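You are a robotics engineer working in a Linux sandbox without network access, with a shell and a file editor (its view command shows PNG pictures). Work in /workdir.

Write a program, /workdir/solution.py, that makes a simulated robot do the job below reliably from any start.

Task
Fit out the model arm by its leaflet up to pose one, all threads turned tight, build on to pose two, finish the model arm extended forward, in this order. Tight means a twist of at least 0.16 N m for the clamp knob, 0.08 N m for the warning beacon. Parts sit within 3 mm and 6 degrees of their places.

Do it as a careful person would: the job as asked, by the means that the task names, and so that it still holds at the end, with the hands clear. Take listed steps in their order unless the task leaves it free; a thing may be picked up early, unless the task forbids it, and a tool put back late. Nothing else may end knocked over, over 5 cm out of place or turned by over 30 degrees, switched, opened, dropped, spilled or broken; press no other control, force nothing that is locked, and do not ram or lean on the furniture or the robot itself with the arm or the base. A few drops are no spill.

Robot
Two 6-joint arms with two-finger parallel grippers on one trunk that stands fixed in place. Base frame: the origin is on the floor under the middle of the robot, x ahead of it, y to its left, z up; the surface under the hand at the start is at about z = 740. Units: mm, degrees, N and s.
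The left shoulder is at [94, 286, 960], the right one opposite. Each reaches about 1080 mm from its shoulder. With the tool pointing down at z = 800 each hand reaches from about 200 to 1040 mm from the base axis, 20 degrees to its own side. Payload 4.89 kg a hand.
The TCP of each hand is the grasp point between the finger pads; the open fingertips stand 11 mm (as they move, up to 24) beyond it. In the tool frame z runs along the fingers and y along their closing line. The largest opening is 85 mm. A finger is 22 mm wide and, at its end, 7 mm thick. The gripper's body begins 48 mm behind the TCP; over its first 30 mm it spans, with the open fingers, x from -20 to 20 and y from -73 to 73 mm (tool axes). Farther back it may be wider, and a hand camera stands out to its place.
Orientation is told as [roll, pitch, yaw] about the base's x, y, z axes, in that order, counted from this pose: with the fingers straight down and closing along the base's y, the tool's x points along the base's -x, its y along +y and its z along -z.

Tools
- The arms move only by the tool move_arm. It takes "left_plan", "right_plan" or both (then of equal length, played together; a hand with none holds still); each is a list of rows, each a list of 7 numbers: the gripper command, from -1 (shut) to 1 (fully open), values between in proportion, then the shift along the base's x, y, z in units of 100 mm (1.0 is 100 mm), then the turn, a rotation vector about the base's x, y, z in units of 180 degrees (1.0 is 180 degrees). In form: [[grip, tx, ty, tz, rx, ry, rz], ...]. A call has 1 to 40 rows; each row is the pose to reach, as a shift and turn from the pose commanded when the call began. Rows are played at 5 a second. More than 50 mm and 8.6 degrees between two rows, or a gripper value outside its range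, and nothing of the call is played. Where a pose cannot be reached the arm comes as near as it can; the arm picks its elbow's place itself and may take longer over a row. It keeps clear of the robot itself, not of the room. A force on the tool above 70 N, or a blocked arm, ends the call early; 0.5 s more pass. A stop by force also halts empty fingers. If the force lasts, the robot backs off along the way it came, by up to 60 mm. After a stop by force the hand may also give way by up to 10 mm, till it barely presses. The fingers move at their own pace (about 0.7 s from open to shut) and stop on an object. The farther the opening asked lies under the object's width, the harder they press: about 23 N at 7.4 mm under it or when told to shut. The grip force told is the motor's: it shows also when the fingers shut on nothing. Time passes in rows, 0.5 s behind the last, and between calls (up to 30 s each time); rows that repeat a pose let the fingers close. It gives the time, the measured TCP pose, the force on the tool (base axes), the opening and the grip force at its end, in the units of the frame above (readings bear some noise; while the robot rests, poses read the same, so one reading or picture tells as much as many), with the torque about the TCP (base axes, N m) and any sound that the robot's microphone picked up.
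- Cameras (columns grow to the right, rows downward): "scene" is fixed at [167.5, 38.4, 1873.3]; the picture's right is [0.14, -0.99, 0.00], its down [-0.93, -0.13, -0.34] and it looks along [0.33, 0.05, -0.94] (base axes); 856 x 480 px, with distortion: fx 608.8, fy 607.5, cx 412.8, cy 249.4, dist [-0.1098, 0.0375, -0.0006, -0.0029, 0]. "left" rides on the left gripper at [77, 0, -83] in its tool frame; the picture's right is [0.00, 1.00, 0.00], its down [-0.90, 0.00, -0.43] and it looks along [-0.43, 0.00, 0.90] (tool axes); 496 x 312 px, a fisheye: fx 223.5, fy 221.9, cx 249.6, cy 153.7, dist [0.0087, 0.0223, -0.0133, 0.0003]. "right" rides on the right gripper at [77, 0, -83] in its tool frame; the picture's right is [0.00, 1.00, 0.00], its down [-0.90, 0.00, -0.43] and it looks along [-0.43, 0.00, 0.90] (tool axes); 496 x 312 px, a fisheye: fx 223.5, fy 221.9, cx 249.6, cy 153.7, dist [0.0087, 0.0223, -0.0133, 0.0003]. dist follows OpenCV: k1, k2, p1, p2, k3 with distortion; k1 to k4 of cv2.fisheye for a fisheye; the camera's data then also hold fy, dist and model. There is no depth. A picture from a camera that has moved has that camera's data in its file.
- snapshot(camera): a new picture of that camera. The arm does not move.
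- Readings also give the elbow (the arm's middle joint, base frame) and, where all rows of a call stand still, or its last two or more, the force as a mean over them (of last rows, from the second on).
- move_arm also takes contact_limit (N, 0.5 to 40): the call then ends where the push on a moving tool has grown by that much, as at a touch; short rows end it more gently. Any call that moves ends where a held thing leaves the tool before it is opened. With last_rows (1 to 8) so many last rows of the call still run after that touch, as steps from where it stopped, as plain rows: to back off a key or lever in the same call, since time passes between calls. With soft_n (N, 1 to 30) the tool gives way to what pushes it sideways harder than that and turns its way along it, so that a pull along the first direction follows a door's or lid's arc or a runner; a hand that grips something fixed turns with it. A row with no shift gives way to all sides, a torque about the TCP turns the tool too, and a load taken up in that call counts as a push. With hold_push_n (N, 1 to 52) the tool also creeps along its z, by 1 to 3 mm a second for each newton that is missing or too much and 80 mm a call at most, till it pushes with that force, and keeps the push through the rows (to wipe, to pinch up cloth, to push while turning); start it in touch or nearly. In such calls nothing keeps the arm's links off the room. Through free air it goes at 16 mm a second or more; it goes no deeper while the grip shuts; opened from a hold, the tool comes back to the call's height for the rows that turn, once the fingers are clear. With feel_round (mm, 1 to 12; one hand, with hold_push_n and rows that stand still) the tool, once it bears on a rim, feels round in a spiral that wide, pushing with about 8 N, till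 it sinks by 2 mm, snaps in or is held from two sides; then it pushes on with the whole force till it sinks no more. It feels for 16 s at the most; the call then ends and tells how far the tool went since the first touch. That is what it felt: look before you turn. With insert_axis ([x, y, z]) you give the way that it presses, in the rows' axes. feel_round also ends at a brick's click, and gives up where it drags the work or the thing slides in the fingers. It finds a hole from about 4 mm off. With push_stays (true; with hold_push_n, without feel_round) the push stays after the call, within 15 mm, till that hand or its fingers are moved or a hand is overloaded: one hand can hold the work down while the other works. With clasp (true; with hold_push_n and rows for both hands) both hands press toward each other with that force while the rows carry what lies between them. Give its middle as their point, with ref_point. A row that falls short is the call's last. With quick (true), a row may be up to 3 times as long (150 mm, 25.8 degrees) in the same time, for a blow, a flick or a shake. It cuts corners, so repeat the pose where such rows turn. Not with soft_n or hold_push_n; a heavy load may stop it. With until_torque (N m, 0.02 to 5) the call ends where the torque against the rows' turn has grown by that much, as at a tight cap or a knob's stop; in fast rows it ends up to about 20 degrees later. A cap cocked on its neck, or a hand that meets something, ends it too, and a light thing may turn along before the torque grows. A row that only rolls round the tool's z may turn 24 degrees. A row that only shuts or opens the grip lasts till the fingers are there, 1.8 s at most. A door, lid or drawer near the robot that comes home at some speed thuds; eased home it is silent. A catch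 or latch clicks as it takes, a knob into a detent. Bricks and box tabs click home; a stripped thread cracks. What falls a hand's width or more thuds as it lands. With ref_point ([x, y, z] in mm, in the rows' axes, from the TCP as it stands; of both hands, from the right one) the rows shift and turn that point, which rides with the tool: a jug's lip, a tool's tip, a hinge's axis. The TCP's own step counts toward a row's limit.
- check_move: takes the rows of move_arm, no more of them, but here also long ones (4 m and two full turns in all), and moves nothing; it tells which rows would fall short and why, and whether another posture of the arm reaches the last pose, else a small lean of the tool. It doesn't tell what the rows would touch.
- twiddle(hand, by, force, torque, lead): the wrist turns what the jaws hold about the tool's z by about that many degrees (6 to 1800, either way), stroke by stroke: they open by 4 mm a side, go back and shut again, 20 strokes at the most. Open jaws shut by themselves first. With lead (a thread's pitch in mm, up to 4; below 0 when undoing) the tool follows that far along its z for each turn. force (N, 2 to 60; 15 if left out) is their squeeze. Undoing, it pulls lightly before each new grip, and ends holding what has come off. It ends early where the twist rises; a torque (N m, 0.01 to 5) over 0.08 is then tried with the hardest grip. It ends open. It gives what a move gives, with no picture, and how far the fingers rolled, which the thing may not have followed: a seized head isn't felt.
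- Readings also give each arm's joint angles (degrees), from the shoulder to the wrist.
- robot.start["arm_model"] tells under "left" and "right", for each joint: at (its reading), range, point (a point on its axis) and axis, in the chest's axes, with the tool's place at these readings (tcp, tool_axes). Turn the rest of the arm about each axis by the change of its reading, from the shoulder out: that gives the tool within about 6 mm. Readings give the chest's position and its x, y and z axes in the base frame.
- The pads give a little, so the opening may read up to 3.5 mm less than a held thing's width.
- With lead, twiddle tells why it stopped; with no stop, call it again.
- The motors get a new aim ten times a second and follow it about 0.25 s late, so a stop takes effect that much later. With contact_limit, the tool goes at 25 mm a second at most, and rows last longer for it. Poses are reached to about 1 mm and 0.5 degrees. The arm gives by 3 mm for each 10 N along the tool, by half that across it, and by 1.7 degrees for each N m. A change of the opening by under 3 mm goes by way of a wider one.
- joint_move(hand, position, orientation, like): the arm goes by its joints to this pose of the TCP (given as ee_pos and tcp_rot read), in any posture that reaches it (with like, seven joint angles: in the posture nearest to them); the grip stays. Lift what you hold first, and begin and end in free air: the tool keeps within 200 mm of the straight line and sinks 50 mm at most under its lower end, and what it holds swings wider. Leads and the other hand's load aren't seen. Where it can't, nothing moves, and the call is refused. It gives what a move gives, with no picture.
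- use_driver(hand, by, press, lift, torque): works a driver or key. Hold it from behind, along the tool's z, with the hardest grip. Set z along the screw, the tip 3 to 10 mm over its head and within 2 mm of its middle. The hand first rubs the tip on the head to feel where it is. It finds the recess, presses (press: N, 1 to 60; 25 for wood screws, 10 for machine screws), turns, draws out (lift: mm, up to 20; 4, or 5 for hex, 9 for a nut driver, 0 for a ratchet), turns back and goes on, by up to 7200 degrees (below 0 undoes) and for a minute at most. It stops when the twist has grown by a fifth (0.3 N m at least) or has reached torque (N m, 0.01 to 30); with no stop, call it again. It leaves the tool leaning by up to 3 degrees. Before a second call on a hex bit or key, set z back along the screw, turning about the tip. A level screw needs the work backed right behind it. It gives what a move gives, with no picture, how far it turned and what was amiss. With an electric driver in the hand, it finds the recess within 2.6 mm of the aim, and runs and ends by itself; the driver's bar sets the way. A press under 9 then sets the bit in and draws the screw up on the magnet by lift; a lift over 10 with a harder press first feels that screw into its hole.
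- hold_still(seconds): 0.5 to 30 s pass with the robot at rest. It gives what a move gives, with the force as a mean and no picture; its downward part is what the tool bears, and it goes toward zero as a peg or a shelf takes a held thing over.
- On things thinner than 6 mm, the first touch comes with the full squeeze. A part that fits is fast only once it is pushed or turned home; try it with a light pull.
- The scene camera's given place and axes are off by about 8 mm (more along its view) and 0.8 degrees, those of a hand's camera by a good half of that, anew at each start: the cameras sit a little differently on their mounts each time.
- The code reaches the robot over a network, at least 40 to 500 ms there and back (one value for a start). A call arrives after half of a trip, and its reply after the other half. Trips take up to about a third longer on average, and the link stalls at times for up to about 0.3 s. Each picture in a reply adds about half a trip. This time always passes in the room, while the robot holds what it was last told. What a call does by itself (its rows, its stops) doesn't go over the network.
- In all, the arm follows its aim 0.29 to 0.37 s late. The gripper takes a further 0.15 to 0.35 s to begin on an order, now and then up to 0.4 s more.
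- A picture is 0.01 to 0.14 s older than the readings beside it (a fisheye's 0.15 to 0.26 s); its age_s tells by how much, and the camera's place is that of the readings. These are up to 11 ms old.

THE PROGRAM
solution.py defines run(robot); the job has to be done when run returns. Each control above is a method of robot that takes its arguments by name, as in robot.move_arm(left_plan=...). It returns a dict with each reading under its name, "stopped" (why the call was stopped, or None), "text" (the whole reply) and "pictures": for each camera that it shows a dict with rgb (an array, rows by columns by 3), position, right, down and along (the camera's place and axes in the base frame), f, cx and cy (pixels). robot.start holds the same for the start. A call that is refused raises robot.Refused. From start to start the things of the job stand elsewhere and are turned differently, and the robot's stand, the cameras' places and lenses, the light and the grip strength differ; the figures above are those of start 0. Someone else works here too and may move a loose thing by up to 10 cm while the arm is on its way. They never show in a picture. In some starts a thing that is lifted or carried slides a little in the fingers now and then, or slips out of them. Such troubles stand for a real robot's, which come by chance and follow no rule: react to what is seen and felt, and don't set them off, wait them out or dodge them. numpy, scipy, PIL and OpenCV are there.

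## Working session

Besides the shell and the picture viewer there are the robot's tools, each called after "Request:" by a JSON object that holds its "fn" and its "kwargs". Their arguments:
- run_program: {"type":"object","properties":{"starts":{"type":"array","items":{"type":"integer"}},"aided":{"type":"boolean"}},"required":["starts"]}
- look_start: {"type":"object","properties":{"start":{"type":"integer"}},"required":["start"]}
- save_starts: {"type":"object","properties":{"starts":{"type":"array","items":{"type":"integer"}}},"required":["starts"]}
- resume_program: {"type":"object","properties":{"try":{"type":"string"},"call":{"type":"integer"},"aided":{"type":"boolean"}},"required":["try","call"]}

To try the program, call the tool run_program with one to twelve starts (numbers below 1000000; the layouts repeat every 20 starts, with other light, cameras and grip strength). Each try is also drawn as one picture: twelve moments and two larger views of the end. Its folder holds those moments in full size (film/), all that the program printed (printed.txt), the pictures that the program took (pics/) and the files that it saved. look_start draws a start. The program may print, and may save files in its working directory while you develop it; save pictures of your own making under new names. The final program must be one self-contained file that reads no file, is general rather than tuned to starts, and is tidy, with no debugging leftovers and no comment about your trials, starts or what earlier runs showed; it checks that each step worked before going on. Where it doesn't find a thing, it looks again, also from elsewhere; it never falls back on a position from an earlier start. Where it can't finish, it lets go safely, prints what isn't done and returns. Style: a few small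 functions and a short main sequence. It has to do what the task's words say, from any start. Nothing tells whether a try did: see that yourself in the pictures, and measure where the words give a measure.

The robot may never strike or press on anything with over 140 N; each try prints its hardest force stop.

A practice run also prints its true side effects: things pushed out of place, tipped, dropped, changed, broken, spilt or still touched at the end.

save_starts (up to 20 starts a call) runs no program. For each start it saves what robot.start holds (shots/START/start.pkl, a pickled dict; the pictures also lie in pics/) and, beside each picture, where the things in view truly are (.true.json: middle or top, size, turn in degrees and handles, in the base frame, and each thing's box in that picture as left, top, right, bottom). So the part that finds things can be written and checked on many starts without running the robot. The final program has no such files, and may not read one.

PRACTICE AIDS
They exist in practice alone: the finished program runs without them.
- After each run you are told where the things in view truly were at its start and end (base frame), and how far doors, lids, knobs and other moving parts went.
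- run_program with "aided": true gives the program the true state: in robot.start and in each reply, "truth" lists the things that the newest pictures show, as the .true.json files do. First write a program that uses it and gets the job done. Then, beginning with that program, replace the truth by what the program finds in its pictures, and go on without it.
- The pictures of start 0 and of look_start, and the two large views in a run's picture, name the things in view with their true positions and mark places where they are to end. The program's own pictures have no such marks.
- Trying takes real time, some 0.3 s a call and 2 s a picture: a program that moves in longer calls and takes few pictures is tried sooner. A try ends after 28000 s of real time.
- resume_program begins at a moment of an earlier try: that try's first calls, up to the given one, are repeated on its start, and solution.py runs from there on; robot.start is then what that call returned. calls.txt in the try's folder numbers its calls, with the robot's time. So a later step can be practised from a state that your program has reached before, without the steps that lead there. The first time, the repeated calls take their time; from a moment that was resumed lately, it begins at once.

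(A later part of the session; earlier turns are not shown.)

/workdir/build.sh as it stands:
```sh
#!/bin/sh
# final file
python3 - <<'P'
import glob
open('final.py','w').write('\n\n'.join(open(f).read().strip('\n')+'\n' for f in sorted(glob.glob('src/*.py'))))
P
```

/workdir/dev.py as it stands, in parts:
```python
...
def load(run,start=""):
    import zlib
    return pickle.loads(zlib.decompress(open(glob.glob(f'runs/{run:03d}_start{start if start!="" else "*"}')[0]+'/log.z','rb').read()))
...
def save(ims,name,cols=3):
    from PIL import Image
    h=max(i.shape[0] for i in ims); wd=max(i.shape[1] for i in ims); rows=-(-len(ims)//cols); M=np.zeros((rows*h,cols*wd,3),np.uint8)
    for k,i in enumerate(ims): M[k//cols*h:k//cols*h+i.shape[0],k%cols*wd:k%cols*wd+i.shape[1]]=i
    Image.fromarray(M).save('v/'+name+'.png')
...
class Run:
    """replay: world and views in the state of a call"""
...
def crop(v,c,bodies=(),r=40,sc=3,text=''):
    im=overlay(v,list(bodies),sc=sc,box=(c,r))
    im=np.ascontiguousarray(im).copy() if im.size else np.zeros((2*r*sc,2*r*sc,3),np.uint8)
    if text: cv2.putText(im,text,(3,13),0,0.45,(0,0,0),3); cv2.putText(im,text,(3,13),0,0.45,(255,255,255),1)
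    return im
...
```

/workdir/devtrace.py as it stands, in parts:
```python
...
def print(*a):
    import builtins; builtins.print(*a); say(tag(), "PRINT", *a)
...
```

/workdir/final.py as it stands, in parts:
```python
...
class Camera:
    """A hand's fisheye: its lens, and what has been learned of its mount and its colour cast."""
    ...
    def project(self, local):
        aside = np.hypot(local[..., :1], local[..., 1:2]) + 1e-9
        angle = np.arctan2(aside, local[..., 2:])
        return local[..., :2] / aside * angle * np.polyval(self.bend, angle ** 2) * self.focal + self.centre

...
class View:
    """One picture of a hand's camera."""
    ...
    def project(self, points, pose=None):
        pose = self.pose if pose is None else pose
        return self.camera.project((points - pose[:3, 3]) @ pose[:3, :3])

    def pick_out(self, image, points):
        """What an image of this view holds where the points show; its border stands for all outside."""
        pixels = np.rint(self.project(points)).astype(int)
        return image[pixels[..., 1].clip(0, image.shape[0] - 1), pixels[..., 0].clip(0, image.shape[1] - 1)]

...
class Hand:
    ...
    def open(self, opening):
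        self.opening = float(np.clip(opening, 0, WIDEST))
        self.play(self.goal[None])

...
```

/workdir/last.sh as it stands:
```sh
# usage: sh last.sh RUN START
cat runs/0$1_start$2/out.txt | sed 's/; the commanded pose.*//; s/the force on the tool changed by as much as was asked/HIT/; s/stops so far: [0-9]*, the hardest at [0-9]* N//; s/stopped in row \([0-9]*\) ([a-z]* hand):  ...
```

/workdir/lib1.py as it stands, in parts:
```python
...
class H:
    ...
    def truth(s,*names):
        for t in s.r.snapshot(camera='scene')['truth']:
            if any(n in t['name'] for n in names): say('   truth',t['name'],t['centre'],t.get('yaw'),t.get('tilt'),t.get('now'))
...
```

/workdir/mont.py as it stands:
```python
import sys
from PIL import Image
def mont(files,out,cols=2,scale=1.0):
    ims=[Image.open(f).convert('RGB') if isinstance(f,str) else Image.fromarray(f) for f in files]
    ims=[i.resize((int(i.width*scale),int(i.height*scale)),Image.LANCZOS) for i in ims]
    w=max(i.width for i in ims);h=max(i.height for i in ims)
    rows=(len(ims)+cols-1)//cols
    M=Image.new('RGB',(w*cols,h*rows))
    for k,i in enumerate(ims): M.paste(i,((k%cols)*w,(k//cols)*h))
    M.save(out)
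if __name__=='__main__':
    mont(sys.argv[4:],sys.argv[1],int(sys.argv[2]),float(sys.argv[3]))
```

```bash
cd /workdir; sh last.sh 26 53 | awk '$1>=520 && $1<=585' | cut -c1-200; python3 - <<'EOF'
from dev import *
R=Run(26,53)
for c in sorted(R.V):
    if c>560 and c%7==0:
        print(c,[(t['centre'],t['yaw'],t['tilt']) for t in R.V[c].truth if t['name'] in('yellow motor',)],end='; ')
print(R.V[max(R.V)].truth[:3])
EOF
```

```text
 523 1153 loose True yaw -115 err [-0.7 -0.8 0.2] y-115 t90
 528 1165 loose True yaw -115 err [-0.7 -0.9 0.3] y-115 t90
 530 1169 take == green motor left [0 -0 65] gap 52.0
 534 1175 held [0 0 -0] d [-0 0.1 -0.1] 0.0 err [0 -1.1 0.5] y-180 t90 
 536 1182 l 3 rel [-305.6 -128.2 -6.3] F [-0.5 -1.1 -0.5] gap 52.0 r8 HIT
 544 1195 REST yellow motor own 90 true 90 [583.0, 92.0, 757.0] -152.0
 544 1195 loose True yaw -110 err [-0.7 -0.6 0.8] y-152 t90
 549 1208 loose True yaw -110 err [-0.8 -0.5 1.1] y-152 t90
 551 1212 take == yellow motor left [-0 -10 -20] gap 34.4
 561 1226 seat 2 d [0.4 0.1 0.4] 0.2
 564 1229 held [-0 -10 1] d [0.9 0.1 0.6] 0.5 err [-1.6 -0.5 2.6] y-176 t87 SLID [-0.2 0.5 3.4] -3
 566 1235 l 6.5 rel [-0.1 0 10.2] F [-1.1 0 -2] gap 34.4 r10 HIT
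 568 1240 l 6.5 rel [-0.8 -0.3 10.3] F [-0.4 0.3 -1.1] gap 34.4 r11 HIT
 570 1245 l 6.5 rel [2.3 0 5.8] F [0.2 0.1 1.1] gap 34.4 
 571 1248 l 8 rel [2 0.1 0.8] F [3.2 -0.5 -1.7] gap 34.4 heard: snap r8 HIT
 579 1258 joints [0 0.1 0.3 0.2] true [0 -0 -0 -0]
 579 1258 seated yellow motor 0.11 err [-0.7 -0.7 0.3] y-87 t90
 583 1269 loose True yaw 90 err [-0.5 -0.6 0.5] y-70 t0
588 [([670.0, 80.0, 830.0], -87.0, 90)]; 700 [([670.0, 80.0, 830.0], -87.0, 90)]; 742 [([670.0, 80.0, 830.0], -87.0, 90)]; 749 [([670.0, 80.0, 830.0], -87.0, 90)]; 791 [([670.0, 81.0, 830.0], -88.0, 90)]; 798 [([670.0, 81.0, 830.0], -88.0, 90)]; 847 [([670.0, 81.0, 830.0], -88.0, 90)]; 854 [([670.0, 81.0, 830.0], -88.0, 90)]; 868 [([670.0, 81.0, 830.0], -88.0, 90)]; 889 [([670.0, 81.0, 830.0], -88.0, 90)]; 903 [([670.0, 81.0, 830.0], -88.0, 90)]; 994 [([670.0, 81.0, 830.0], -88.0, 90)]; 1008 [([670.0, 81.0, 830.0], -88.0, 90)]; 1015 [([670.0, 81.0, 830.0], -88.0, 90)]; [{'name': 'clamp knob', 'centre': [674.0, -8.0, 758.0], 'size': [28.0, 28.0, 20.0], 'yaw': 54.0, 'tilt': 0, 'foot_top_z': [748.0, 768.0]}, {'name': 'clamp knob', 'centre': [674.0, 218.0, 758.0], 'size': [28.0, 28.0, 20.0], 'yaw': -7.0, 'tilt': 0, 'foot_top_z': [748.0, 768.0]}, {'name': 'warning beacon', 'centre': [745.0, 208.0, 781.0], 'size': [29.0, 29.0, 41.0], 'yaw': -72.0, 'tilt': 0, 'foot_top_z': [760.0, 801.0]}]
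```

```bash
cd /workdir; ./build.sh; cp final.py solution.py; python3 -m pyflakes solution.py 2>&1 | head; awk 'length>120' solution.py; wc solution.py; grep -n "truth\|open(\"\|pickle" solution.py
```

```text
python3.13: No module named pyflakes
 1792 11090 89779 solution.py
```

Request:
{"fn": "run_program", "kwargs": {"starts": [100,101,102,103,104,105,106,107,108,109,114,115]}}

```text
start 100: the program ran to its end; ended at 1451 s after 639 calls; force stops 0; side effects: none; picture: runs/027_start100/film.png
truly, at the start (base frame, mm): clamp knob middle [367.0, 312.0, 750.0], turned 34.0 degrees; clamp knob middle [427.0, 117.0, 750.0], turned -92.0 degrees; warning beacon middle [581.0, 459.0, 760.0], turned -155.0 degrees; stop button middle [525.0, -212.0, 752.0], turned -175.0 degrees; red motor middle [626.0, 390.0, 758.0], turned 49.0 degrees; yellow motor middle [543.0, 257.0, 757.0], turned -82.0 degrees; white encoder middle [499.0, 365.0, 747.0], turned -73.0 degrees; green motor middle [549.0, 147.0, 754.0], turned -68.0 degrees; orange encoder middle [653.0, -192.0, 747.0], turned -68.0 degrees; blue motor middle [534.0, 48.0, 750.0], turned -78.0 degrees; force sensor middle [498.0, -277.0, 752.0], turned 81.0 degrees; model hand middle [676.0, -28.0, 763.0], turned -165.0 degrees; model arm wrist middle [688.0, 119.0, 1022.0], turned to -0.0 degrees (shut -100.0, open 100.0); model arm elbow middle [683.0, 122.0, 957.0], turned to 0.0 degrees (shut -30.0, open 135.0); model arm shoulder middle [666.0, 132.0, 871.0], turned to 0.0 degrees (shut -30.0, open 90.0); model arm turret middle [659.0, 136.0, 808.0], turned to -0.0 degrees (shut -30.0, open 30.0)
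truly, at the end (base frame, mm): clamp knob middle [624.0, 268.0, 758.0], turned 41.0 degrees; clamp knob middle [624.0, 42.0, 758.0], turned 28.0 degrees; warning beacon middle [695.0, 258.0, 781.0], turned 178.0 degrees; stop button middle [713.0, 58.0, 772.0], turned -175.0 degrees; red motor middle [670.0, 196.0, 786.0], turned 0.0 degrees; yellow motor middle [620.0, 130.0, 830.0], turned -90.0 degrees; white encoder middle [594.0, 131.0, 830.0], turned -90.0 degrees; green motor middle [638.0, 51.0, 873.0], turned -90.0 degrees; orange encoder middle [612.0, 51.0, 873.0], turned -90.0 degrees; blue motor middle [663.0, -22.0, 830.0], turned -90.0 degrees; force sensor middle [684.0, -64.0, 831.0], turned 180.0 degrees; model hand middle [684.0, -91.0, 831.0], turned 0.0 degrees; yellow circuit card middle [525.0, -517.0, 787.0], turned -90.0 degrees; blue circuit card middle [525.0, -553.0, 787.0], turned -90.0 degrees; white circuit card middle [525.0, -587.0, 787.0], turned -90.0 degrees; green circuit card middle [525.0, -625.0, 787.0], turned -90.0 degrees
truly, parts that move: model arm wrist turns from -100 (shut) to 100 (open) degrees: -0 at the start, -32.2 to 0.3 on the way, -32.2 at the end; model arm elbow turns from -30 (shut) to 135 (open) degrees: 0 at the start, 0 to 59.5 on the way, 59.5 at the end; model arm shoulder turns from -30 (shut) to 90 (open) degrees: 0 at the start, 0 to 61.4 on the way, 61.4 at the end; model arm turret turns from -30 (shut) to 30 (open) degrees: -0 at the start, -0 to 30 on the way, 29.6 at the end
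Trying again: the force sensor is not where it was.
The model arm is finished.

start 101: the program ran to its end; ended at 1254 s after 603 calls; force stops 0; side effects: none; picture: runs/027_start101/film.png
truly, at the start (base frame, mm): clamp knob middle [564.0, 433.0, 750.0], turned -67.0 degrees; clamp knob middle [823.0, 289.0, 750.0], turned -83.0 degrees; warning beacon middle [672.0, 350.0, 760.0], turned -97.0 degrees; stop button middle [527.0, 137.0, 752.0], turned -163.0 degrees; red motor middle [773.0, -71.0, 758.0], turned -177.0 degrees; yellow motor middle [630.0, 123.0, 757.0], turned -91.0 degrees; white encoder middle [774.0, -236.0, 747.0], turned 132.0 degrees; green motor middle [619.0, 182.0, 754.0], turned -104.0 degrees; orange encoder middle [674.0, 46.0, 747.0], turned 55.0 degrees; blue motor middle [605.0, -39.0, 750.0], turned -90.0 degrees; force sensor middle [706.0, -163.0, 752.0], turned 161.0 degrees; model hand middle [630.0, -152.0, 763.0], turned -115.0 degrees; model arm wrist middle [788.0, 69.0, 1022.0], turned to -0.0 degrees (shut -100.0, open 100.0); model arm elbow middle [783.0, 72.0, 957.0], turned to 0.0 degrees (shut -30.0, open 135.0); model arm shoulder middle [766.0, 82.0, 871.0], turned to 0.0 degrees (shut -30.0, open 90.0); model arm turret middle [759.0, 86.0, 808.0], turned to -0.0 degrees (shut -30.0, open 30.0)
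truly, at the end (base frame, mm): clamp knob middle [724.0, 218.0, 758.0], turned -57.0 degrees; clamp knob middle [724.0, -8.0, 758.0], turned 39.0 degrees; warning beacon middle [795.0, 208.0, 781.0], turned -123.0 degrees; stop button middle [813.0, 8.0, 772.0], turned -103.0 degrees; red motor middle [770.0, 146.0, 786.0], turned 90.0 degrees; yellow motor middle [720.0, 80.0, 830.0], turned -90.0 degrees; white encoder middle [694.0, 81.0, 830.0], turned -90.0 degrees; green motor middle [738.0, 2.0, 875.0], turned -90.0 degrees; orange encoder middle [712.0, 2.0, 875.0], turned -90.0 degrees; blue motor middle [762.0, -72.0, 833.0], turned -90.0 degrees; force sensor middle [783.0, -114.0, 835.0], turned 66.0 degrees; model hand middle [783.0, -142.0, 836.0], turned 0.0 degrees; yellow circuit card middle [625.0, -567.0, 787.0], turned -90.0 degrees; blue circuit card middle [625.0, -603.0, 787.0], turned -90.0 degrees; white circuit card middle [625.0, -637.0, 787.0], turned -90.0 degrees; green circuit card middle [625.0, -675.0, 787.0], turned -90.0 degrees
truly, parts that move: model arm wrist turns from -100 (shut) to 100 (open) degrees: -0 at the start, -31.8 to 0.3 on the way, -31.8 at the end; model arm elbow turns from -30 (shut) to 135 (open) degrees: 0 at the start, 0 to 59.3 on the way, 59.3 at the end; model arm shoulder turns from -30 (shut) to 90 (open) degrees: 0 at the start, 0 to 60 on the way, 60 at the end; model arm turret turns from -30 (shut) to 30 (open) degrees: -0 at the start, -0 to 30 on the way, 29.5 at the end
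The model arm is finished.

start 102: the program ran to its end; ended at 1486 s after 717 calls; force stops 0; side effects: none; picture: runs/027_start102/film.png
truly, at the start (base frame, mm): clamp knob middle [746.0, 186.0, 750.0], turned 78.0 degrees; clamp knob middle [496.0, 229.0, 750.0], turned 89.0 degrees; warning beacon middle [599.0, 131.0, 760.0], turned 31.0 degrees; stop button middle [591.0, -358.0, 752.0], turned 4.0 degrees; red motor middle [695.0, 281.0, 758.0], turned 71.0 degrees; yellow motor middle [579.0, 57.0, 757.0], turned -115.0 degrees; white encoder middle [716.0, -258.0, 747.0], turned 165.0 degrees; green motor middle [527.0, -15.0, 754.0], turned -66.0 degrees; orange encoder middle [446.0, -235.0, 747.0], turned -16.0 degrees; blue motor middle [583.0, -128.0, 750.0], turned -121.0 degrees; force sensor middle [681.0, -345.0, 752.0], turned 106.0 degrees; model hand middle [511.0, -214.0, 763.0], turned -61.0 degrees; model arm wrist middle [738.0, -30.0, 1022.0], turned to -0.0 degrees (shut -100.0, open 100.0); model arm elbow middle [733.0, -27.0, 957.0], turned to 0.0 degrees (shut -30.0, open 135.0); model arm shoulder middle [716.0, -17.0, 871.0], turned to 0.0 degrees (shut -30.0, open 90.0); model arm turret middle [709.0, -13.0, 808.0], turned to -0.0 degrees (shut -30.0, open 30.0)
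truly, at the end (base frame, mm): clamp knob middle [674.0, -108.0, 758.0], turned -154.0 degrees; clamp knob middle [674.0, 118.0, 758.0], turned 92.0 degrees; warning beacon middle [745.0, 108.0, 781.0], turned -11.0 degrees; stop button middle [763.0, -92.0, 772.0], turned 64.0 degrees; red motor middle [720.0, 46.0, 786.0], turned 0.0 degrees; yellow motor middle [670.0, -20.0, 830.0], turned -90.0 degrees; white encoder middle [644.0, -19.0, 830.0], turned -90.0 degrees; green motor middle [688.0, -98.0, 875.0], turned -90.0 degrees; orange encoder middle [663.0, -97.0, 875.0], turned -90.0 degrees; blue motor middle [713.0, -172.0, 834.0], turned -90.0 degrees; force sensor middle [734.0, -214.0, 838.0], turned -1.0 degrees; model hand middle [734.0, -241.0, 841.0], turned 0.0 degrees; yellow circuit card middle [575.0, -666.0, 787.0], turned -90.0 degrees; blue circuit card middle [575.0, -702.0, 787.0], turned -90.0 degrees; white circuit card middle [575.0, -737.0, 787.0], turned -90.0 degrees; red tape gun middle [594.0, 689.0, 769.0], turned 10.0 degrees
truly, parts that move: model arm wrist turns from -100 (shut) to 100 (open) degrees: -0 at the start, -35 to 0.2 on the way, -35 at the end; model arm elbow turns from -30 (shut) to 135 (open) degrees: 0 at the start, 0 to 59.1 on the way, 59.1 at the end; model arm shoulder turns from -30 (shut) to 90 (open) degrees: 0 at the start, 0 to 60 on the way, 60 at the end; model arm turret turns from -30 (shut) to 30 (open) degrees: -0 at the start, -0 to 30 on the way, 29.8 at the end
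Trying again: the rear clamp knob is not where it was.
Trying again: the left hand was held up: stopped in row 1 (left hand): the held thing left the tool; the commanded pose is now the measured one.
Trying again: the right hand was held up: stopped in row 3 (right hand): the held thing left the tool; the commanded pose is now the measured one.
The model arm is finished.

start 103: the program ran to its end; ended at 1547 s after 716 calls; force stops 0; side effects: none; picture: runs/027_start103/film.png
truly, at the start (base frame, mm): clamp knob middle [571.0, 287.0, 750.0], turned 74.0 degrees; clamp knob middle [507.0, 382.0, 750.0], turned 138.0 degrees; warning beacon middle [538.0, 221.0, 760.0], turned 69.0 degrees; stop button middle [633.0, -351.0, 752.0], turned 85.0 degrees; red motor middle [703.0, -58.0, 758.0], turned -145.0 degrees; yellow motor middle [549.0, 144.0, 757.0], turned -78.0 degrees; white encoder middle [704.0, -116.0, 747.0], turned 88.0 degrees; green motor middle [521.0, 47.0, 754.0], turned -86.0 degrees; orange encoder middle [718.0, -175.0, 747.0], turned -78.0 degrees; blue motor middle [516.0, -61.0, 750.0], turned -58.0 degrees; force sensor middle [503.0, -155.0, 752.0], turned 33.0 degrees; model hand middle [610.0, -112.0, 763.0], turned 83.0 degrees; model arm wrist middle [688.0, 69.0, 1022.0], turned to -0.0 degrees (shut -100.0, open 100.0); model arm elbow middle [683.0, 72.0, 957.0], turned to 0.0 degrees (shut -30.0, open 135.0); model arm shoulder middle [666.0, 82.0, 871.0], turned to 0.0 degrees (shut -30.0, open 90.0); model arm turret middle [659.0, 86.0, 808.0], turned to -0.0 degrees (shut -30.0, open 30.0)
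truly, at the end (base frame, mm): clamp knob middle [624.0, -8.0, 758.0], turned -157.0 degrees; clamp knob middle [624.0, 218.0, 758.0], turned 142.0 degrees; warning beacon middle [695.0, 208.0, 781.0], turned 43.0 degrees; stop button middle [713.0, 8.0, 772.0], turned 82.0 degrees; red motor middle [670.0, 146.0, 786.0], turned 90.0 degrees; yellow motor middle [620.0, 80.0, 830.0], turned -90.0 degrees; white encoder middle [594.0, 81.0, 830.0], turned 89.0 degrees; green motor middle [638.0, 2.0, 875.0], turned -90.0 degrees; orange encoder middle [612.0, 2.0, 875.0], turned -91.0 degrees; blue motor middle [662.0, -72.0, 834.0], turned -90.0 degrees; force sensor middle [683.0, -115.0, 837.0], turned 179.0 degrees; model hand middle [683.0, -142.0, 838.0], turned 179.0 degrees; yellow circuit card middle [525.0, -567.0, 787.0], turned -90.0 degrees; blue circuit card middle [525.0, -603.0, 787.0], turned -90.0 degrees; white circuit card middle [525.0, -637.0, 787.0], turned -90.0 degrees; green circuit card middle [525.0, -675.0, 787.0], turned -90.0 degrees
truly, parts that move: model arm wrist turns from -100 (shut) to 100 (open) degrees: -0 at the start, -33.6 to 0.3 on the way, -32.6 at the end; model arm elbow turns from -30 (shut) to 135 (open) degrees: 0 at the start, 0 to 58.9 on the way, 58.6 at the end; model arm shoulder turns from -30 (shut) to 90 (open) degrees: 0 at the start, 0 to 60.2 on the way, 60.2 at the end; model arm turret turns from -30 (shut) to 30 (open) degrees: -0 at the start, -0 to 30 on the way, 29.5 at the end
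Trying again: the stop button is not where it was.
Trying again: the yellow motor does not go on.
The model arm is finished.

start 104: the program ran to its end; ended at 1382 s after 717 calls; force stops 0; side effects: none; picture: runs/027_start104/film.png
truly, at the start (base frame, mm): clamp knob middle [636.0, 282.0, 750.0], turned -25.0 degrees; clamp knob middle [685.0, 36.0, 750.0], turned 35.0 degrees; warning beacon middle [575.0, 167.0, 760.0], turned 74.0 degrees; stop button middle [757.0, -175.0, 752.0], turned -168.0 degrees; red motor middle [717.0, 244.0, 758.0], turned -127.0 degrees; yellow motor middle [619.0, 38.0, 757.0], turned -68.0 degrees; white encoder middle [728.0, -250.0, 747.0], turned 29.0 degrees; green motor middle [648.0, -42.0, 754.0], turned -66.0 degrees; orange encoder middle [814.0, -301.0, 747.0], turned 42.0 degrees; blue motor middle [557.0, -85.0, 750.0], turned -74.0 degrees; force sensor middle [614.0, -225.0, 752.0], turned 145.0 degrees; model hand middle [574.0, -36.0, 763.0], turned -170.0 degrees; yellow circuit card middle [625.0, -667.0, 787.0], turned -90.0 degrees; blue circuit card middle [625.0, -703.0, 787.0], turned -90.0 degrees; model arm wrist middle [788.0, -31.0, 1022.0], turned to -0.0 degrees (shut -100.0, open 100.0); pose card middle [964.0, -216.0, 873.0], turned -91.0 degrees
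truly, at the end (base frame, mm): clamp knob middle [724.0, 118.0, 758.0], turned -14.0 degrees; clamp knob middle [724.0, -108.0, 758.0], turned 158.0 degrees; warning beacon middle [795.0, 108.0, 781.0], turned 32.0 degrees; red motor middle [770.0, 46.0, 786.0], turned 90.0 degrees; yellow motor middle [720.0, -20.0, 830.0], turned -90.0 degrees; white encoder middle [694.0, -20.0, 830.0], turned 90.0 degrees; green motor middle [739.0, -99.0, 874.0], turned -90.0 degrees; orange encoder middle [713.0, -99.0, 874.0], turned 90.0 degrees; blue motor middle [763.0, -172.0, 831.0], turned -90.0 degrees; force sensor middle [785.0, -214.0, 835.0], turned 180.0 degrees; model hand middle [785.0, -241.0, 837.0], turned 0.0 degrees; yellow circuit card middle [625.0, -667.0, 787.0], turned -90.0 degrees; blue circuit card middle [625.0, -703.0, 787.0], turned -90.0 degrees; white circuit card middle [625.0, -737.0, 787.0], turned -90.0 degrees
truly, parts that move: model arm wrist turns from -100 (shut) to 100 (open) degrees: -0 at the start, -35.4 to 0.3 on the way, -35.4 at the end; model arm elbow turns from -30 (shut) to 135 (open) degrees: 0 at the start, 0 to 59.4 on the way, 59.4 at the end; model arm shoulder turns from -30 (shut) to 90 (open) degrees: 0 at the start, 0 to 60.9 on the way, 60.9 at the end; model arm turret turns from -30 (shut) to 30 (open) degrees: -0 at the start, -0 to 30 on the way, 29.9 at the end
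Trying again: the red motor is not where it was.
Trying again: the force sensor slipped out of the fingers.
Trying again: the right hand was held up: stopped in row 1 (right hand): the held thing left the tool; the commanded pose is now the measured one.
The model arm is finished.

start 105: the program ran to its end; ended at 1319 s after 711 calls; force stops 0; side effects: none; picture: runs/027_start105/film.png
truly, at the start (base frame, mm): clamp knob middle [517.0, 247.0, 750.0], turned -94.0 degrees; clamp knob middle [406.0, 125.0, 750.0], turned -124.0 degrees; warning beacon middle [664.0, 339.0, 760.0], turned -177.0 degrees; stop button middle [550.0, -147.0, 752.0], turned -12.0 degrees; red motor middle [418.0, 401.0, 758.0], turned -20.0 degrees; yellow motor middle [491.0, 178.0, 757.0], turned -127.0 degrees; white encoder middle [654.0, -251.0, 747.0], turned -112.0 degrees; green motor middle [490.0, 25.0, 754.0], turned -60.0 degrees; orange encoder middle [364.0, -145.0, 747.0], turned 180.0 degrees; blue motor middle [539.0, 111.0, 750.0], turned -113.0 degrees; force sensor middle [514.0, -339.0, 752.0], turned -144.0 degrees; model hand middle [666.0, -169.0, 763.0], turned -80.0 degrees; model arm wrist middle [688.0, 69.0, 1022.0], turned to -0.0 degrees (shut -100.0, open 100.0); model arm elbow middle [683.0, 72.0, 957.0], turned to 0.0 degrees (shut -30.0, open 135.0); model arm shoulder middle [666.0, 82.0, 871.0], turned to 0.0 degrees (shut -30.0, open 90.0); model arm turret middle [659.0, 86.0, 808.0], turned to -0.0 degrees (shut -30.0, open 30.0)
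truly, at the end (base frame, mm): clamp knob middle [624.0, -8.0, 758.0], turned 26.0 degrees; clamp knob middle [624.0, 218.0, 758.0], turned -131.0 degrees; warning beacon middle [695.0, 208.0, 781.0], turned 157.0 degrees; stop button middle [713.0, 8.0, 772.0], turned -12.0 degrees; red motor middle [670.0, 146.0, 786.0], turned -180.0 degrees; yellow motor middle [620.0, 80.0, 830.0], turned -90.0 degrees; white encoder middle [594.0, 80.0, 830.0], turned -90.0 degrees; green motor middle [639.0, 1.0, 872.0], turned -90.0 degrees; orange encoder middle [613.0, 1.0, 872.0], turned 79.0 degrees; blue motor middle [663.0, -71.0, 827.0], turned -90.0 degrees; force sensor middle [685.0, -114.0, 827.0], turned 157.0 degrees; model hand middle [685.0, -141.0, 826.0], turned 0.0 degrees; yellow circuit card middle [525.0, -567.0, 787.0], turned -90.0 degrees; blue circuit card middle [525.0, -603.0, 787.0], turned -90.0 degrees; white circuit card middle [525.0, -637.0, 787.0], turned -90.0 degrees; green circuit card middle [525.0, -675.0, 787.0], turned -90.0 degrees
truly, parts that move: model arm wrist turns from -100 (shut) to 100 (open) degrees: -0 at the start, -32.1 to 0.2 on the way, -32.1 at the end; model arm elbow turns from -30 (shut) to 135 (open) degrees: 0 at the start, 0 to 60.2 on the way, 60.2 at the end; model arm shoulder turns from -30 (shut) to 90 (open) degrees: 0 at the start, 0 to 62.1 on the way, 62.1 at the end; model arm turret turns from -30 (shut) to 30 (open) degrees: -0 at the start, -0 to 30 on the way, 30 at the end
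Trying again: the red motor was not between the fingers.
Trying again: the red motor does not go on.
The model arm is finished.

start 106: the program ran to its end; ended at 1284 s after 621 calls; force stops 0; side effects: none; picture: runs/027_start106/film.png
truly, at the start (base frame, mm): clamp knob middle [552.0, 190.0, 750.0], turned 104.0 degrees; clamp knob middle [682.0, 257.0, 750.0], turned 95.0 degrees; warning beacon middle [700.0, 362.0, 760.0], turned -22.0 degrees; stop button middle [508.0, -251.0, 752.0], turned -134.0 degrees; red motor middle [566.0, 281.0, 758.0], turned -116.0 degrees; yellow motor middle [526.0, 81.0, 757.0], turned -86.0 degrees; white encoder middle [486.0, -114.0, 747.0], turned 139.0 degrees; green motor middle [577.0, 23.0, 754.0], turned -91.0 degrees; orange encoder middle [570.0, -309.0, 747.0], turned -87.0 degrees; blue motor middle [526.0, -28.0, 750.0], turned -74.0 degrees; force sensor middle [635.0, -197.0, 752.0], turned -77.0 degrees; model hand middle [763.0, -188.0, 763.0], turned 15.0 degrees; model arm elbow middle [733.0, 23.0, 957.0], turned to 0.0 degrees (shut -30.0, open 135.0); model arm wrist middle [738.0, 20.0, 1022.0], turned to -0.0 degrees (shut -100.0, open 100.0); model arm shoulder middle [716.0, 33.0, 871.0], turned to 0.0 degrees (shut -30.0, open 90.0); model arm turret middle [709.0, 37.0, 808.0], turned to -0.0 degrees (shut -30.0, open 30.0)
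truly, at the end (base frame, mm): clamp knob middle [674.0, 168.0, 758.0], turned 110.0 degrees; clamp knob middle [674.0, -58.0, 758.0], turned -142.0 degrees; warning beacon middle [745.0, 158.0, 781.0], turned -64.0 degrees; stop button middle [763.0, -42.0, 772.0], turned -43.0 degrees; red motor middle [720.0, 96.0, 786.0], turned -180.0 degrees; yellow motor middle [670.0, 30.0, 830.0], turned -90.0 degrees; white encoder middle [644.0, 30.0, 830.0], turned 90.0 degrees; green motor middle [689.0, -48.0, 874.0], turned -90.0 degrees; orange encoder middle [663.0, -48.0, 874.0], turned -90.0 degrees; blue motor middle [714.0, -122.0, 831.0], turned -90.0 degrees; force sensor middle [735.0, -164.0, 834.0], turned 0.0 degrees; model hand middle [735.0, -191.0, 836.0], turned 0.0 degrees; yellow circuit card middle [575.0, -616.0, 787.0], turned -90.0 degrees; blue circuit card middle [575.0, -652.0, 787.0], turned -90.0 degrees; white circuit card middle [575.0, -687.0, 787.0], turned -90.0 degrees; green circuit card middle [575.0, -724.0, 787.0], turned -90.0 degrees
truly, parts that move: model arm elbow turns from -30 (shut) to 135 (open) degrees: 0 at the start, 0 to 59.4 on the way, 59.3 at the end; model arm wrist turns from -100 (shut) to 100 (open) degrees: -0 at the start, -33.8 to 0.3 on the way, -33.8 at the end; model arm shoulder turns from -30 (shut) to 90 (open) degrees: 0 at the start, 0 to 60.7 on the way, 60.7 at the end; model arm turret turns from -30 (shut) to 30 (open) degrees: -0 at the start, -0 to 30 on the way, 30 at the end
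The model arm is finished.

start 107: the program ran to its end; ended at 1506 s after 669 calls; force stops 0; side effects: none; picture: runs/027_start107/film.png
truly, at the start (base frame, mm): clamp knob middle [876.0, 120.0, 750.0], turned 67.0 degrees; clamp knob middle [782.0, 136.0, 750.0], turned 125.0 degrees; warning beacon middle [695.0, 155.0, 760.0], turned 115.0 degrees; stop button middle [676.0, -388.0, 752.0], turned -171.0 degrees; red motor middle [682.0, 85.0, 758.0], turned -144.0 degrees; yellow motor middle [671.0, -19.0, 757.0], turned -101.0 degrees; white encoder middle [724.0, -207.0, 747.0], turned 94.0 degrees; green motor middle [663.0, -110.0, 754.0], turned -112.0 degrees; orange encoder middle [796.0, -257.0, 747.0], turned -114.0 degrees; blue motor middle [648.0, -170.0, 750.0], turned -81.0 degrees; force sensor middle [552.0, -211.0, 752.0], turned 156.0 degrees; model hand middle [818.0, -370.0, 763.0], turned 62.0 degrees; model arm wrist middle [839.0, -80.0, 1022.0], turned to -0.0 degrees (shut -100.0, open 100.0); yellow circuit card middle [675.0, -716.0, 787.0], turned -90.0 degrees; model arm elbow middle [833.0, -77.0, 957.0], turned to 0.0 degrees (shut -30.0, open 135.0); model arm shoulder middle [816.0, -67.0, 871.0], turned to 0.0 degrees (shut -30.0, open 90.0)
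truly, at the end (base frame, mm): clamp knob middle [774.0, -158.0, 758.0], turned 174.0 degrees; clamp knob middle [774.0, 68.0, 758.0], turned 129.0 degrees; warning beacon middle [845.0, 58.0, 781.0], turned 74.0 degrees; stop button middle [863.0, -142.0, 772.0], turned -111.0 degrees; red motor middle [820.0, -4.0, 786.0], turned 90.0 degrees; yellow motor middle [770.0, -70.0, 830.0], turned -90.0 degrees; white encoder middle [744.0, -70.0, 830.0], turned 90.0 degrees; green motor middle [788.0, -148.0, 874.0], turned -90.0 degrees; orange encoder middle [763.0, -148.0, 874.0], turned -90.0 degrees; blue motor middle [813.0, -222.0, 832.0], turned -90.0 degrees; force sensor middle [835.0, -265.0, 834.0], turned -136.0 degrees; model hand middle [835.0, -292.0, 835.0], turned 0.0 degrees
truly, parts that move: model arm wrist turns from -100 (shut) to 100 (open) degrees: -0 at the start, -31.8 to 0.3 on the way, -31.8 at the end; model arm elbow turns from -30 (shut) to 135 (open) degrees: 0 at the start, 0 to 58.5 on the way, 58.5 at the end; model arm shoulder turns from -30 (shut) to 90 (open) degrees: 0 at the start, 0 to 60.8 on the way, 60.8 at the end; model arm turret turns from -30 (shut) to 30 (open) degrees: -0 at the start, -0 to 30 on the way, 29.9 at the end
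Trying again: the front clamp knob is not where it was.
The model arm is finished.

start 108: the program ran to its end; ended at 1303 s after 750 calls; force stops 0; side effects: none; picture: runs/027_start108/film.png
truly, at the start (base frame, mm): clamp knob middle [765.0, 216.0, 750.0], turned 174.0 degrees; clamp knob middle [527.0, 11.0, 750.0], turned 34.0 degrees; warning beacon middle [527.0, 215.0, 760.0], turned 106.0 degrees; stop button middle [424.0, -86.0, 752.0], turned 149.0 degrees; red motor middle [670.0, 436.0, 758.0], turned 18.0 degrees; yellow motor middle [647.0, 143.0, 757.0], turned -61.0 degrees; white encoder middle [649.0, -409.0, 747.0], turned -18.0 degrees; green motor middle [603.0, 3.0, 754.0], turned -119.0 degrees; orange encoder middle [820.0, -268.0, 747.0], turned -22.0 degrees; blue motor middle [625.0, -62.0, 750.0], turned -91.0 degrees; force sensor middle [694.0, -195.0, 752.0], turned -9.0 degrees; model hand middle [745.0, -308.0, 763.0], turned 148.0 degrees; model arm wrist middle [788.0, -31.0, 1022.0], turned to -0.0 degrees (shut -100.0, open 100.0); model arm elbow middle [783.0, -28.0, 957.0], turned to 0.0 degrees (shut -30.0, open 135.0); model arm shoulder middle [766.0, -18.0, 871.0], turned to 0.0 degrees (shut -30.0, open 90.0); model arm turret middle [759.0, -14.0, 808.0], turned to -0.0 degrees (shut -30.0, open 30.0)
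truly, at the end (base frame, mm): clamp knob middle [724.0, -108.0, 758.0], turned -58.0 degrees; clamp knob middle [724.0, 118.0, 758.0], turned 47.0 degrees; warning beacon middle [795.0, 108.0, 781.0], turned 66.0 degrees; stop button middle [813.0, -92.0, 772.0], turned -121.0 degrees; red motor middle [770.0, 46.0, 786.0], turned -90.0 degrees; yellow motor middle [720.0, -20.0, 830.0], turned -90.0 degrees; white encoder middle [694.0, -20.0, 830.0], turned -90.0 degrees; green motor middle [739.0, -98.0, 875.0], turned -90.0 degrees; orange encoder middle [713.0, -98.0, 875.0], turned -90.0 degrees; blue motor middle [764.0, -172.0, 834.0], turned -90.0 degrees; force sensor middle [785.0, -214.0, 836.0], turned 0.0 degrees; model hand middle [785.0, -242.0, 838.0], turned 180.0 degrees; yellow circuit card middle [625.0, -667.0, 787.0], turned -90.0 degrees; blue circuit card middle [625.0, -703.0, 787.0], turned -90.0 degrees; white circuit card middle [625.0, -737.0, 787.0], turned -90.0 degrees
truly, parts that move: model arm wrist turns from -100 (shut) to 100 (open) degrees: -0 at the start, -32.3 to 0.3 on the way, -32.3 at the end; model arm elbow turns from -30 (shut) to 135 (open) degrees: 0 at the start, 0 to 59 on the way, 59 at the end; model arm shoulder turns from -30 (shut) to 90 (open) degrees: 0 at the start, 0 to 59.9 on the way, 59.9 at the end; model arm turret turns from -30 (shut) to 30 (open) degrees: -0 at the start, -0 to 30 on the way, 30 at the end
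Trying again: the green motor was not between the fingers.
Trying again: the right hand was held up: stopped in row 11 (right hand): the held thing left the tool; the commanded pose is now the measured one.
The model arm is finished.

start 109: the program ran to its end; ended at 1251 s after 597 calls; force stops 0; side effects: none; picture: runs/027_start109/film.png
truly, at the start (base frame, mm): clamp knob middle [444.0, 148.0, 750.0], turned -76.0 degrees; clamp knob middle [420.0, 317.0, 750.0], turned -47.0 degrees; warning beacon middle [397.0, 240.0, 760.0], turned 163.0 degrees; stop button middle [479.0, -91.0, 752.0], turned 58.0 degrees; red motor middle [441.0, 35.0, 758.0], turned -26.0 degrees; yellow motor middle [514.0, 135.0, 757.0], turned -87.0 degrees; white encoder middle [654.0, -57.0, 747.0], turned -91.0 degrees; green motor middle [541.0, 73.0, 754.0], turned -117.0 degrees; orange encoder middle [583.0, -175.0, 747.0], turned 76.0 degrees; blue motor middle [446.0, 100.0, 750.0], turned -107.0 degrees; force sensor middle [528.0, -252.0, 752.0], turned 21.0 degrees; model hand middle [428.0, -250.0, 763.0], turned 39.0 degrees; model arm wrist middle [688.0, 69.0, 1022.0], turned to -0.0 degrees (shut -100.0, open 100.0); model arm elbow middle [683.0, 72.0, 957.0], turned to 0.0 degrees (shut -30.0, open 135.0); model arm shoulder middle [666.0, 82.0, 871.0], turned to 0.0 degrees (shut -30.0, open 90.0); pose card middle [873.0, -213.0, 873.0], turned -94.0 degrees
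truly, at the end (base frame, mm): clamp knob middle [624.0, 218.0, 758.0], turned -122.0 degrees; clamp knob middle [624.0, -8.0, 758.0], turned 75.0 degrees; warning beacon middle [695.0, 208.0, 781.0], turned 135.0 degrees; stop button middle [713.0, 8.0, 772.0], turned 58.0 degrees; red motor middle [670.0, 146.0, 786.0], turned -90.0 degrees; yellow motor middle [620.0, 80.0, 830.0], turned -90.0 degrees; white encoder middle [594.0, 80.0, 830.0], turned -90.0 degrees; green motor middle [639.0, 2.0, 875.0], turned -90.0 degrees; orange encoder middle [613.0, 2.0, 875.0], turned 90.0 degrees; blue motor middle [663.0, -74.0, 836.0], turned -90.0 degrees; force sensor middle [685.0, -116.0, 840.0], turned 99.0 degrees; model hand middle [685.0, -143.0, 843.0], turned 180.0 degrees; yellow circuit card middle [525.0, -567.0, 787.0], turned -90.0 degrees; blue circuit card middle [525.0, -603.0, 787.0], turned -90.0 degrees; white circuit card middle [525.0, -637.0, 787.0], turned -90.0 degrees; green circuit card middle [525.0, -675.0, 787.0], turned -90.0 degrees
truly, parts that move: model arm wrist turns from -100 (shut) to 100 (open) degrees: -0 at the start, -32.5 to 0.4 on the way, -32.5 at the end; model arm elbow turns from -30 (shut) to 135 (open) degrees: 0 at the start, 0 to 57.4 on the way, 56.9 at the end; model arm shoulder turns from -30 (shut) to 90 (open) degrees: 0 at the start, 0 to 60.1 on the way, 60.1 at the end; model arm turret turns from -30 (shut) to 30 (open) degrees: -0 at the start, -0 to 30 on the way, 30 at the end
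The model arm is finished.

start 114: the program ran to its end; ended at 1385 s after 653 calls; force stops 0; side effects: none; picture: runs/027_start114/film.png
truly, at the start (base frame, mm): clamp knob middle [640.0, 114.0, 750.0], turned -85.0 degrees; clamp knob middle [654.0, 259.0, 750.0], turned 55.0 degrees; warning beacon middle [798.0, 305.0, 760.0], turned -7.0 degrees; stop button middle [796.0, -157.0, 752.0], turned 156.0 degrees; red motor middle [663.0, -124.0, 758.0], turned 110.0 degrees; yellow motor middle [582.0, 58.0, 757.0], turned -92.0 degrees; white encoder middle [651.0, 200.0, 747.0], turned -174.0 degrees; green motor middle [658.0, 32.0, 754.0], turned -81.0 degrees; orange encoder middle [461.0, -247.0, 747.0], turned -2.0 degrees; blue motor middle [585.0, -23.0, 750.0], turned -71.0 degrees; force sensor middle [638.0, -270.0, 752.0], turned -147.0 degrees; model hand middle [732.0, -104.0, 763.0], turned -139.0 degrees; model arm wrist middle [788.0, 19.0, 1022.0], turned to -0.0 degrees (shut -100.0, open 100.0); model arm elbow middle [783.0, 22.0, 957.0], turned to 0.0 degrees (shut -30.0, open 135.0); model arm shoulder middle [766.0, 32.0, 871.0], turned to 0.0 degrees (shut -30.0, open 90.0); model arm turret middle [759.0, 36.0, 808.0], turned to -0.0 degrees (shut -30.0, open 30.0)
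truly, at the end (base frame, mm): clamp knob middle [724.0, 168.0, 758.0], turned -73.0 degrees; clamp knob middle [724.0, -58.0, 758.0], turned 177.0 degrees; warning beacon middle [795.0, 158.0, 781.0], turned -35.0 degrees; stop button middle [813.0, -42.0, 772.0], turned -144.0 degrees; red motor middle [770.0, 96.0, 786.0], turned 0.0 degrees; yellow motor middle [720.0, 31.0, 830.0], turned -91.0 degrees; white encoder middle [694.0, 31.0, 830.0], turned -91.0 degrees; green motor middle [738.0, -47.0, 875.0], turned -91.0 degrees; orange encoder middle [712.0, -47.0, 875.0], turned 89.0 degrees; blue motor middle [762.0, -123.0, 835.0], turned -91.0 degrees; force sensor middle [783.0, -165.0, 838.0], turned -100.0 degrees; model hand middle [782.0, -192.0, 839.0], turned -1.0 degrees; yellow circuit card middle [625.0, -617.0, 787.0], turned -90.0 degrees; blue circuit card middle [625.0, -653.0, 787.0], turned -90.0 degrees; white circuit card middle [625.0, -687.0, 787.0], turned -90.0 degrees; green circuit card middle [625.0, -725.0, 787.0], turned -90.0 degrees
truly, parts that move: model arm wrist turns from -100 (shut) to 100 (open) degrees: -0 at the start, -31.6 to 0.3 on the way, -31.6 at the end; model arm elbow turns from -30 (shut) to 135 (open) degrees: 0 at the start, 0 to 58.5 on the way, 58.4 at the end; model arm shoulder turns from -30 (shut) to 90 (open) degrees: 0 at the start, 0 to 59.8 on the way, 59.8 at the end; model arm turret turns from -30 (shut) to 30 (open) degrees: -0 at the start, -0 to 30 on the way, 29.3 at the end
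Trying again: the yellow motor is not where it was.
The model arm is finished.

start 115: the program ran to its end; ended at 1281 s after 613 calls; force stops 0; side effects: none; picture: runs/027_start115/film.png
truly, at the start (base frame, mm): clamp knob middle [686.0, 252.0, 750.0], turned 116.0 degrees; clamp knob middle [554.0, 128.0, 750.0], turned 75.0 degrees; warning beacon middle [744.0, 318.0, 760.0], turned 111.0 degrees; stop button middle [622.0, -152.0, 752.0], turned -39.0 degrees; red motor middle [792.0, 247.0, 758.0], turned 89.0 degrees; yellow motor middle [656.0, 136.0, 757.0], turned -88.0 degrees; white encoder middle [711.0, -269.0, 747.0], turned -90.0 degrees; green motor middle [654.0, 17.0, 754.0], turned -123.0 degrees; orange encoder middle [550.0, -65.0, 747.0], turned 138.0 degrees; blue motor middle [633.0, -62.0, 750.0], turned -78.0 degrees; force sensor middle [656.0, -291.0, 752.0], turned -89.0 degrees; model hand middle [687.0, -170.0, 763.0], turned 92.0 degrees; model arm wrist middle [788.0, 19.0, 1022.0], turned to -0.0 degrees (shut -100.0, open 100.0); model arm elbow middle [783.0, 22.0, 957.0], turned to 0.0 degrees (shut -30.0, open 135.0); model arm shoulder middle [766.0, 32.0, 871.0], turned to 0.0 degrees (shut -30.0, open 90.0); model arm turret middle [759.0, 36.0, 808.0], turned to -0.0 degrees (shut -30.0, open 30.0)
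truly, at the end (base frame, mm): clamp knob middle [724.0, -58.0, 758.0], turned -125.0 degrees; clamp knob middle [724.0, 168.0, 758.0], turned 83.0 degrees; warning beacon middle [795.0, 158.0, 781.0], turned 86.0 degrees; stop button middle [813.0, -42.0, 772.0], turned 21.0 degrees; red motor middle [770.0, 96.0, 786.0], turned 0.0 degrees; yellow motor middle [720.0, 30.0, 830.0], turned -90.0 degrees; white encoder middle [694.0, 31.0, 830.0], turned -90.0 degrees; green motor middle [738.0, -48.0, 875.0], turned -90.0 degrees; orange encoder middle [712.0, -48.0, 875.0], turned 90.0 degrees; blue motor middle [762.0, -123.0, 834.0], turned -90.0 degrees; force sensor middle [784.0, -165.0, 837.0], turned 0.0 degrees; model hand middle [783.0, -192.0, 839.0], turned 180.0 degrees; yellow circuit card middle [625.0, -617.0, 787.0], turned -90.0 degrees; blue circuit card middle [625.0, -653.0, 787.0], turned -90.0 degrees; white circuit card middle [625.0, -687.0, 787.0], turned -90.0 degrees; green circuit card middle [625.0, -725.0, 787.0], turned -90.0 degrees
truly, parts that move: model arm wrist turns from -100 (shut) to 100 (open) degrees: -0 at the start, -33.4 to 0.3 on the way, -33.4 at the end; model arm elbow turns from -30 (shut) to 135 (open) degrees: 0 at the start, 0 to 58.5 on the way, 58.5 at the end; model arm shoulder turns from -30 (shut) to 90 (open) degrees: 0 at the start, 0 to 60.3 on the way, 60.3 at the end; model arm turret turns from -30 (shut) to 30 (open) degrees: -0 at the start, -0 to 30 on the way, 29.6 at the end
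The model arm is finished.
```

```bash
cd /workdir; ls runs/027_start105 runs/027_start105/film; ls runs/027_start105/pics | tail -30 | tr '\n' ' '
```

```text
runs/027_start105:
calls.txt
film
film.png
pics
printed.txt
solution.py

runs/027_start105/film:
00_0s.png
01_37s.png
02_94s.png
03_153s.png
04_234s.png
05_326s.png
06_456s.png
07_625s.png
08_822s.png
09_1014s.png
10_1186s.png
11_1319s.png
695_right.json 695_right.png 698_right.json 698_right.png 703_right.json 703_right.png 710_right.json 710_right.png 714_right.json 714_right.png 718_right.json 718_right.png 728_right.json 728_right.png 731_right.json 731_right.png 734_right.json 734_right.png 739_right.json 739_right.png 747_right.json 747_right.png 751_right.json 751_right.png 755_right.json 755_right.png 763_right.json 763_right.png 766_right.json 766_right.png 
```

View /workdir/runs/027_start104/film.png

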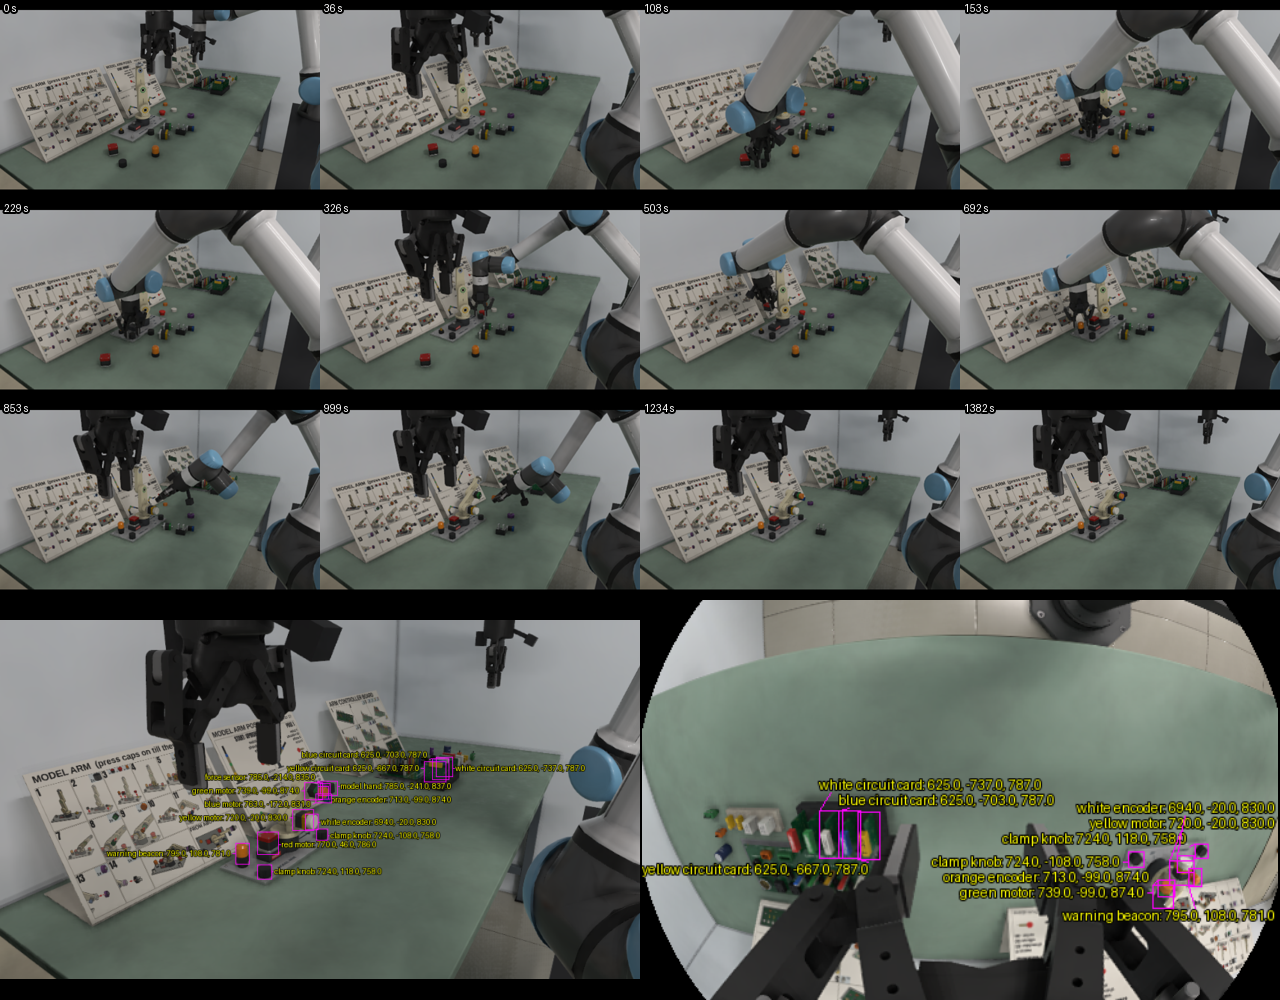

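```bash
cd /workdir; cat > t17.py <<'EOF'
from dev import *
from PIL import Image
import sys
def near(run,s,pt,n=3,after=0.8,r=40,sc=4,bodies=()):
    fs=sorted(glob.glob(f'runs/0{run}_start{s}/pics/*_[lr]*.png')); fs=fs[int(len(fs)*after):]; out=[]
    for f in fs:
        j=json.load(open(f[:-4]+'.json')); j['rgb']=np.array(Image.open(f).convert('RGB'))
        v=View(j,Camera(j),85); p=v.project(np.array(pt,float))
        if 30<p[0]<466 and 20<p[1]<290 and v.pick_out(v.free,np.array(pt,float)): out.append((np.linalg.norm(v.eye-pt),f,v))
    return [crop(v,pt,[],r=r,sc=sc,text=f'{s} '+f.split('/')[-1]) for d,f,v in sorted(out,key=lambda x:x[0])[:n]]
if __name__=='__main__':
    save(near(27,104,(813,-92,772),4)+near(27,105,(613,1,872),8,after=0.72),'a',4)
EOF
python3 t17.py
```

```text
(no output)
```

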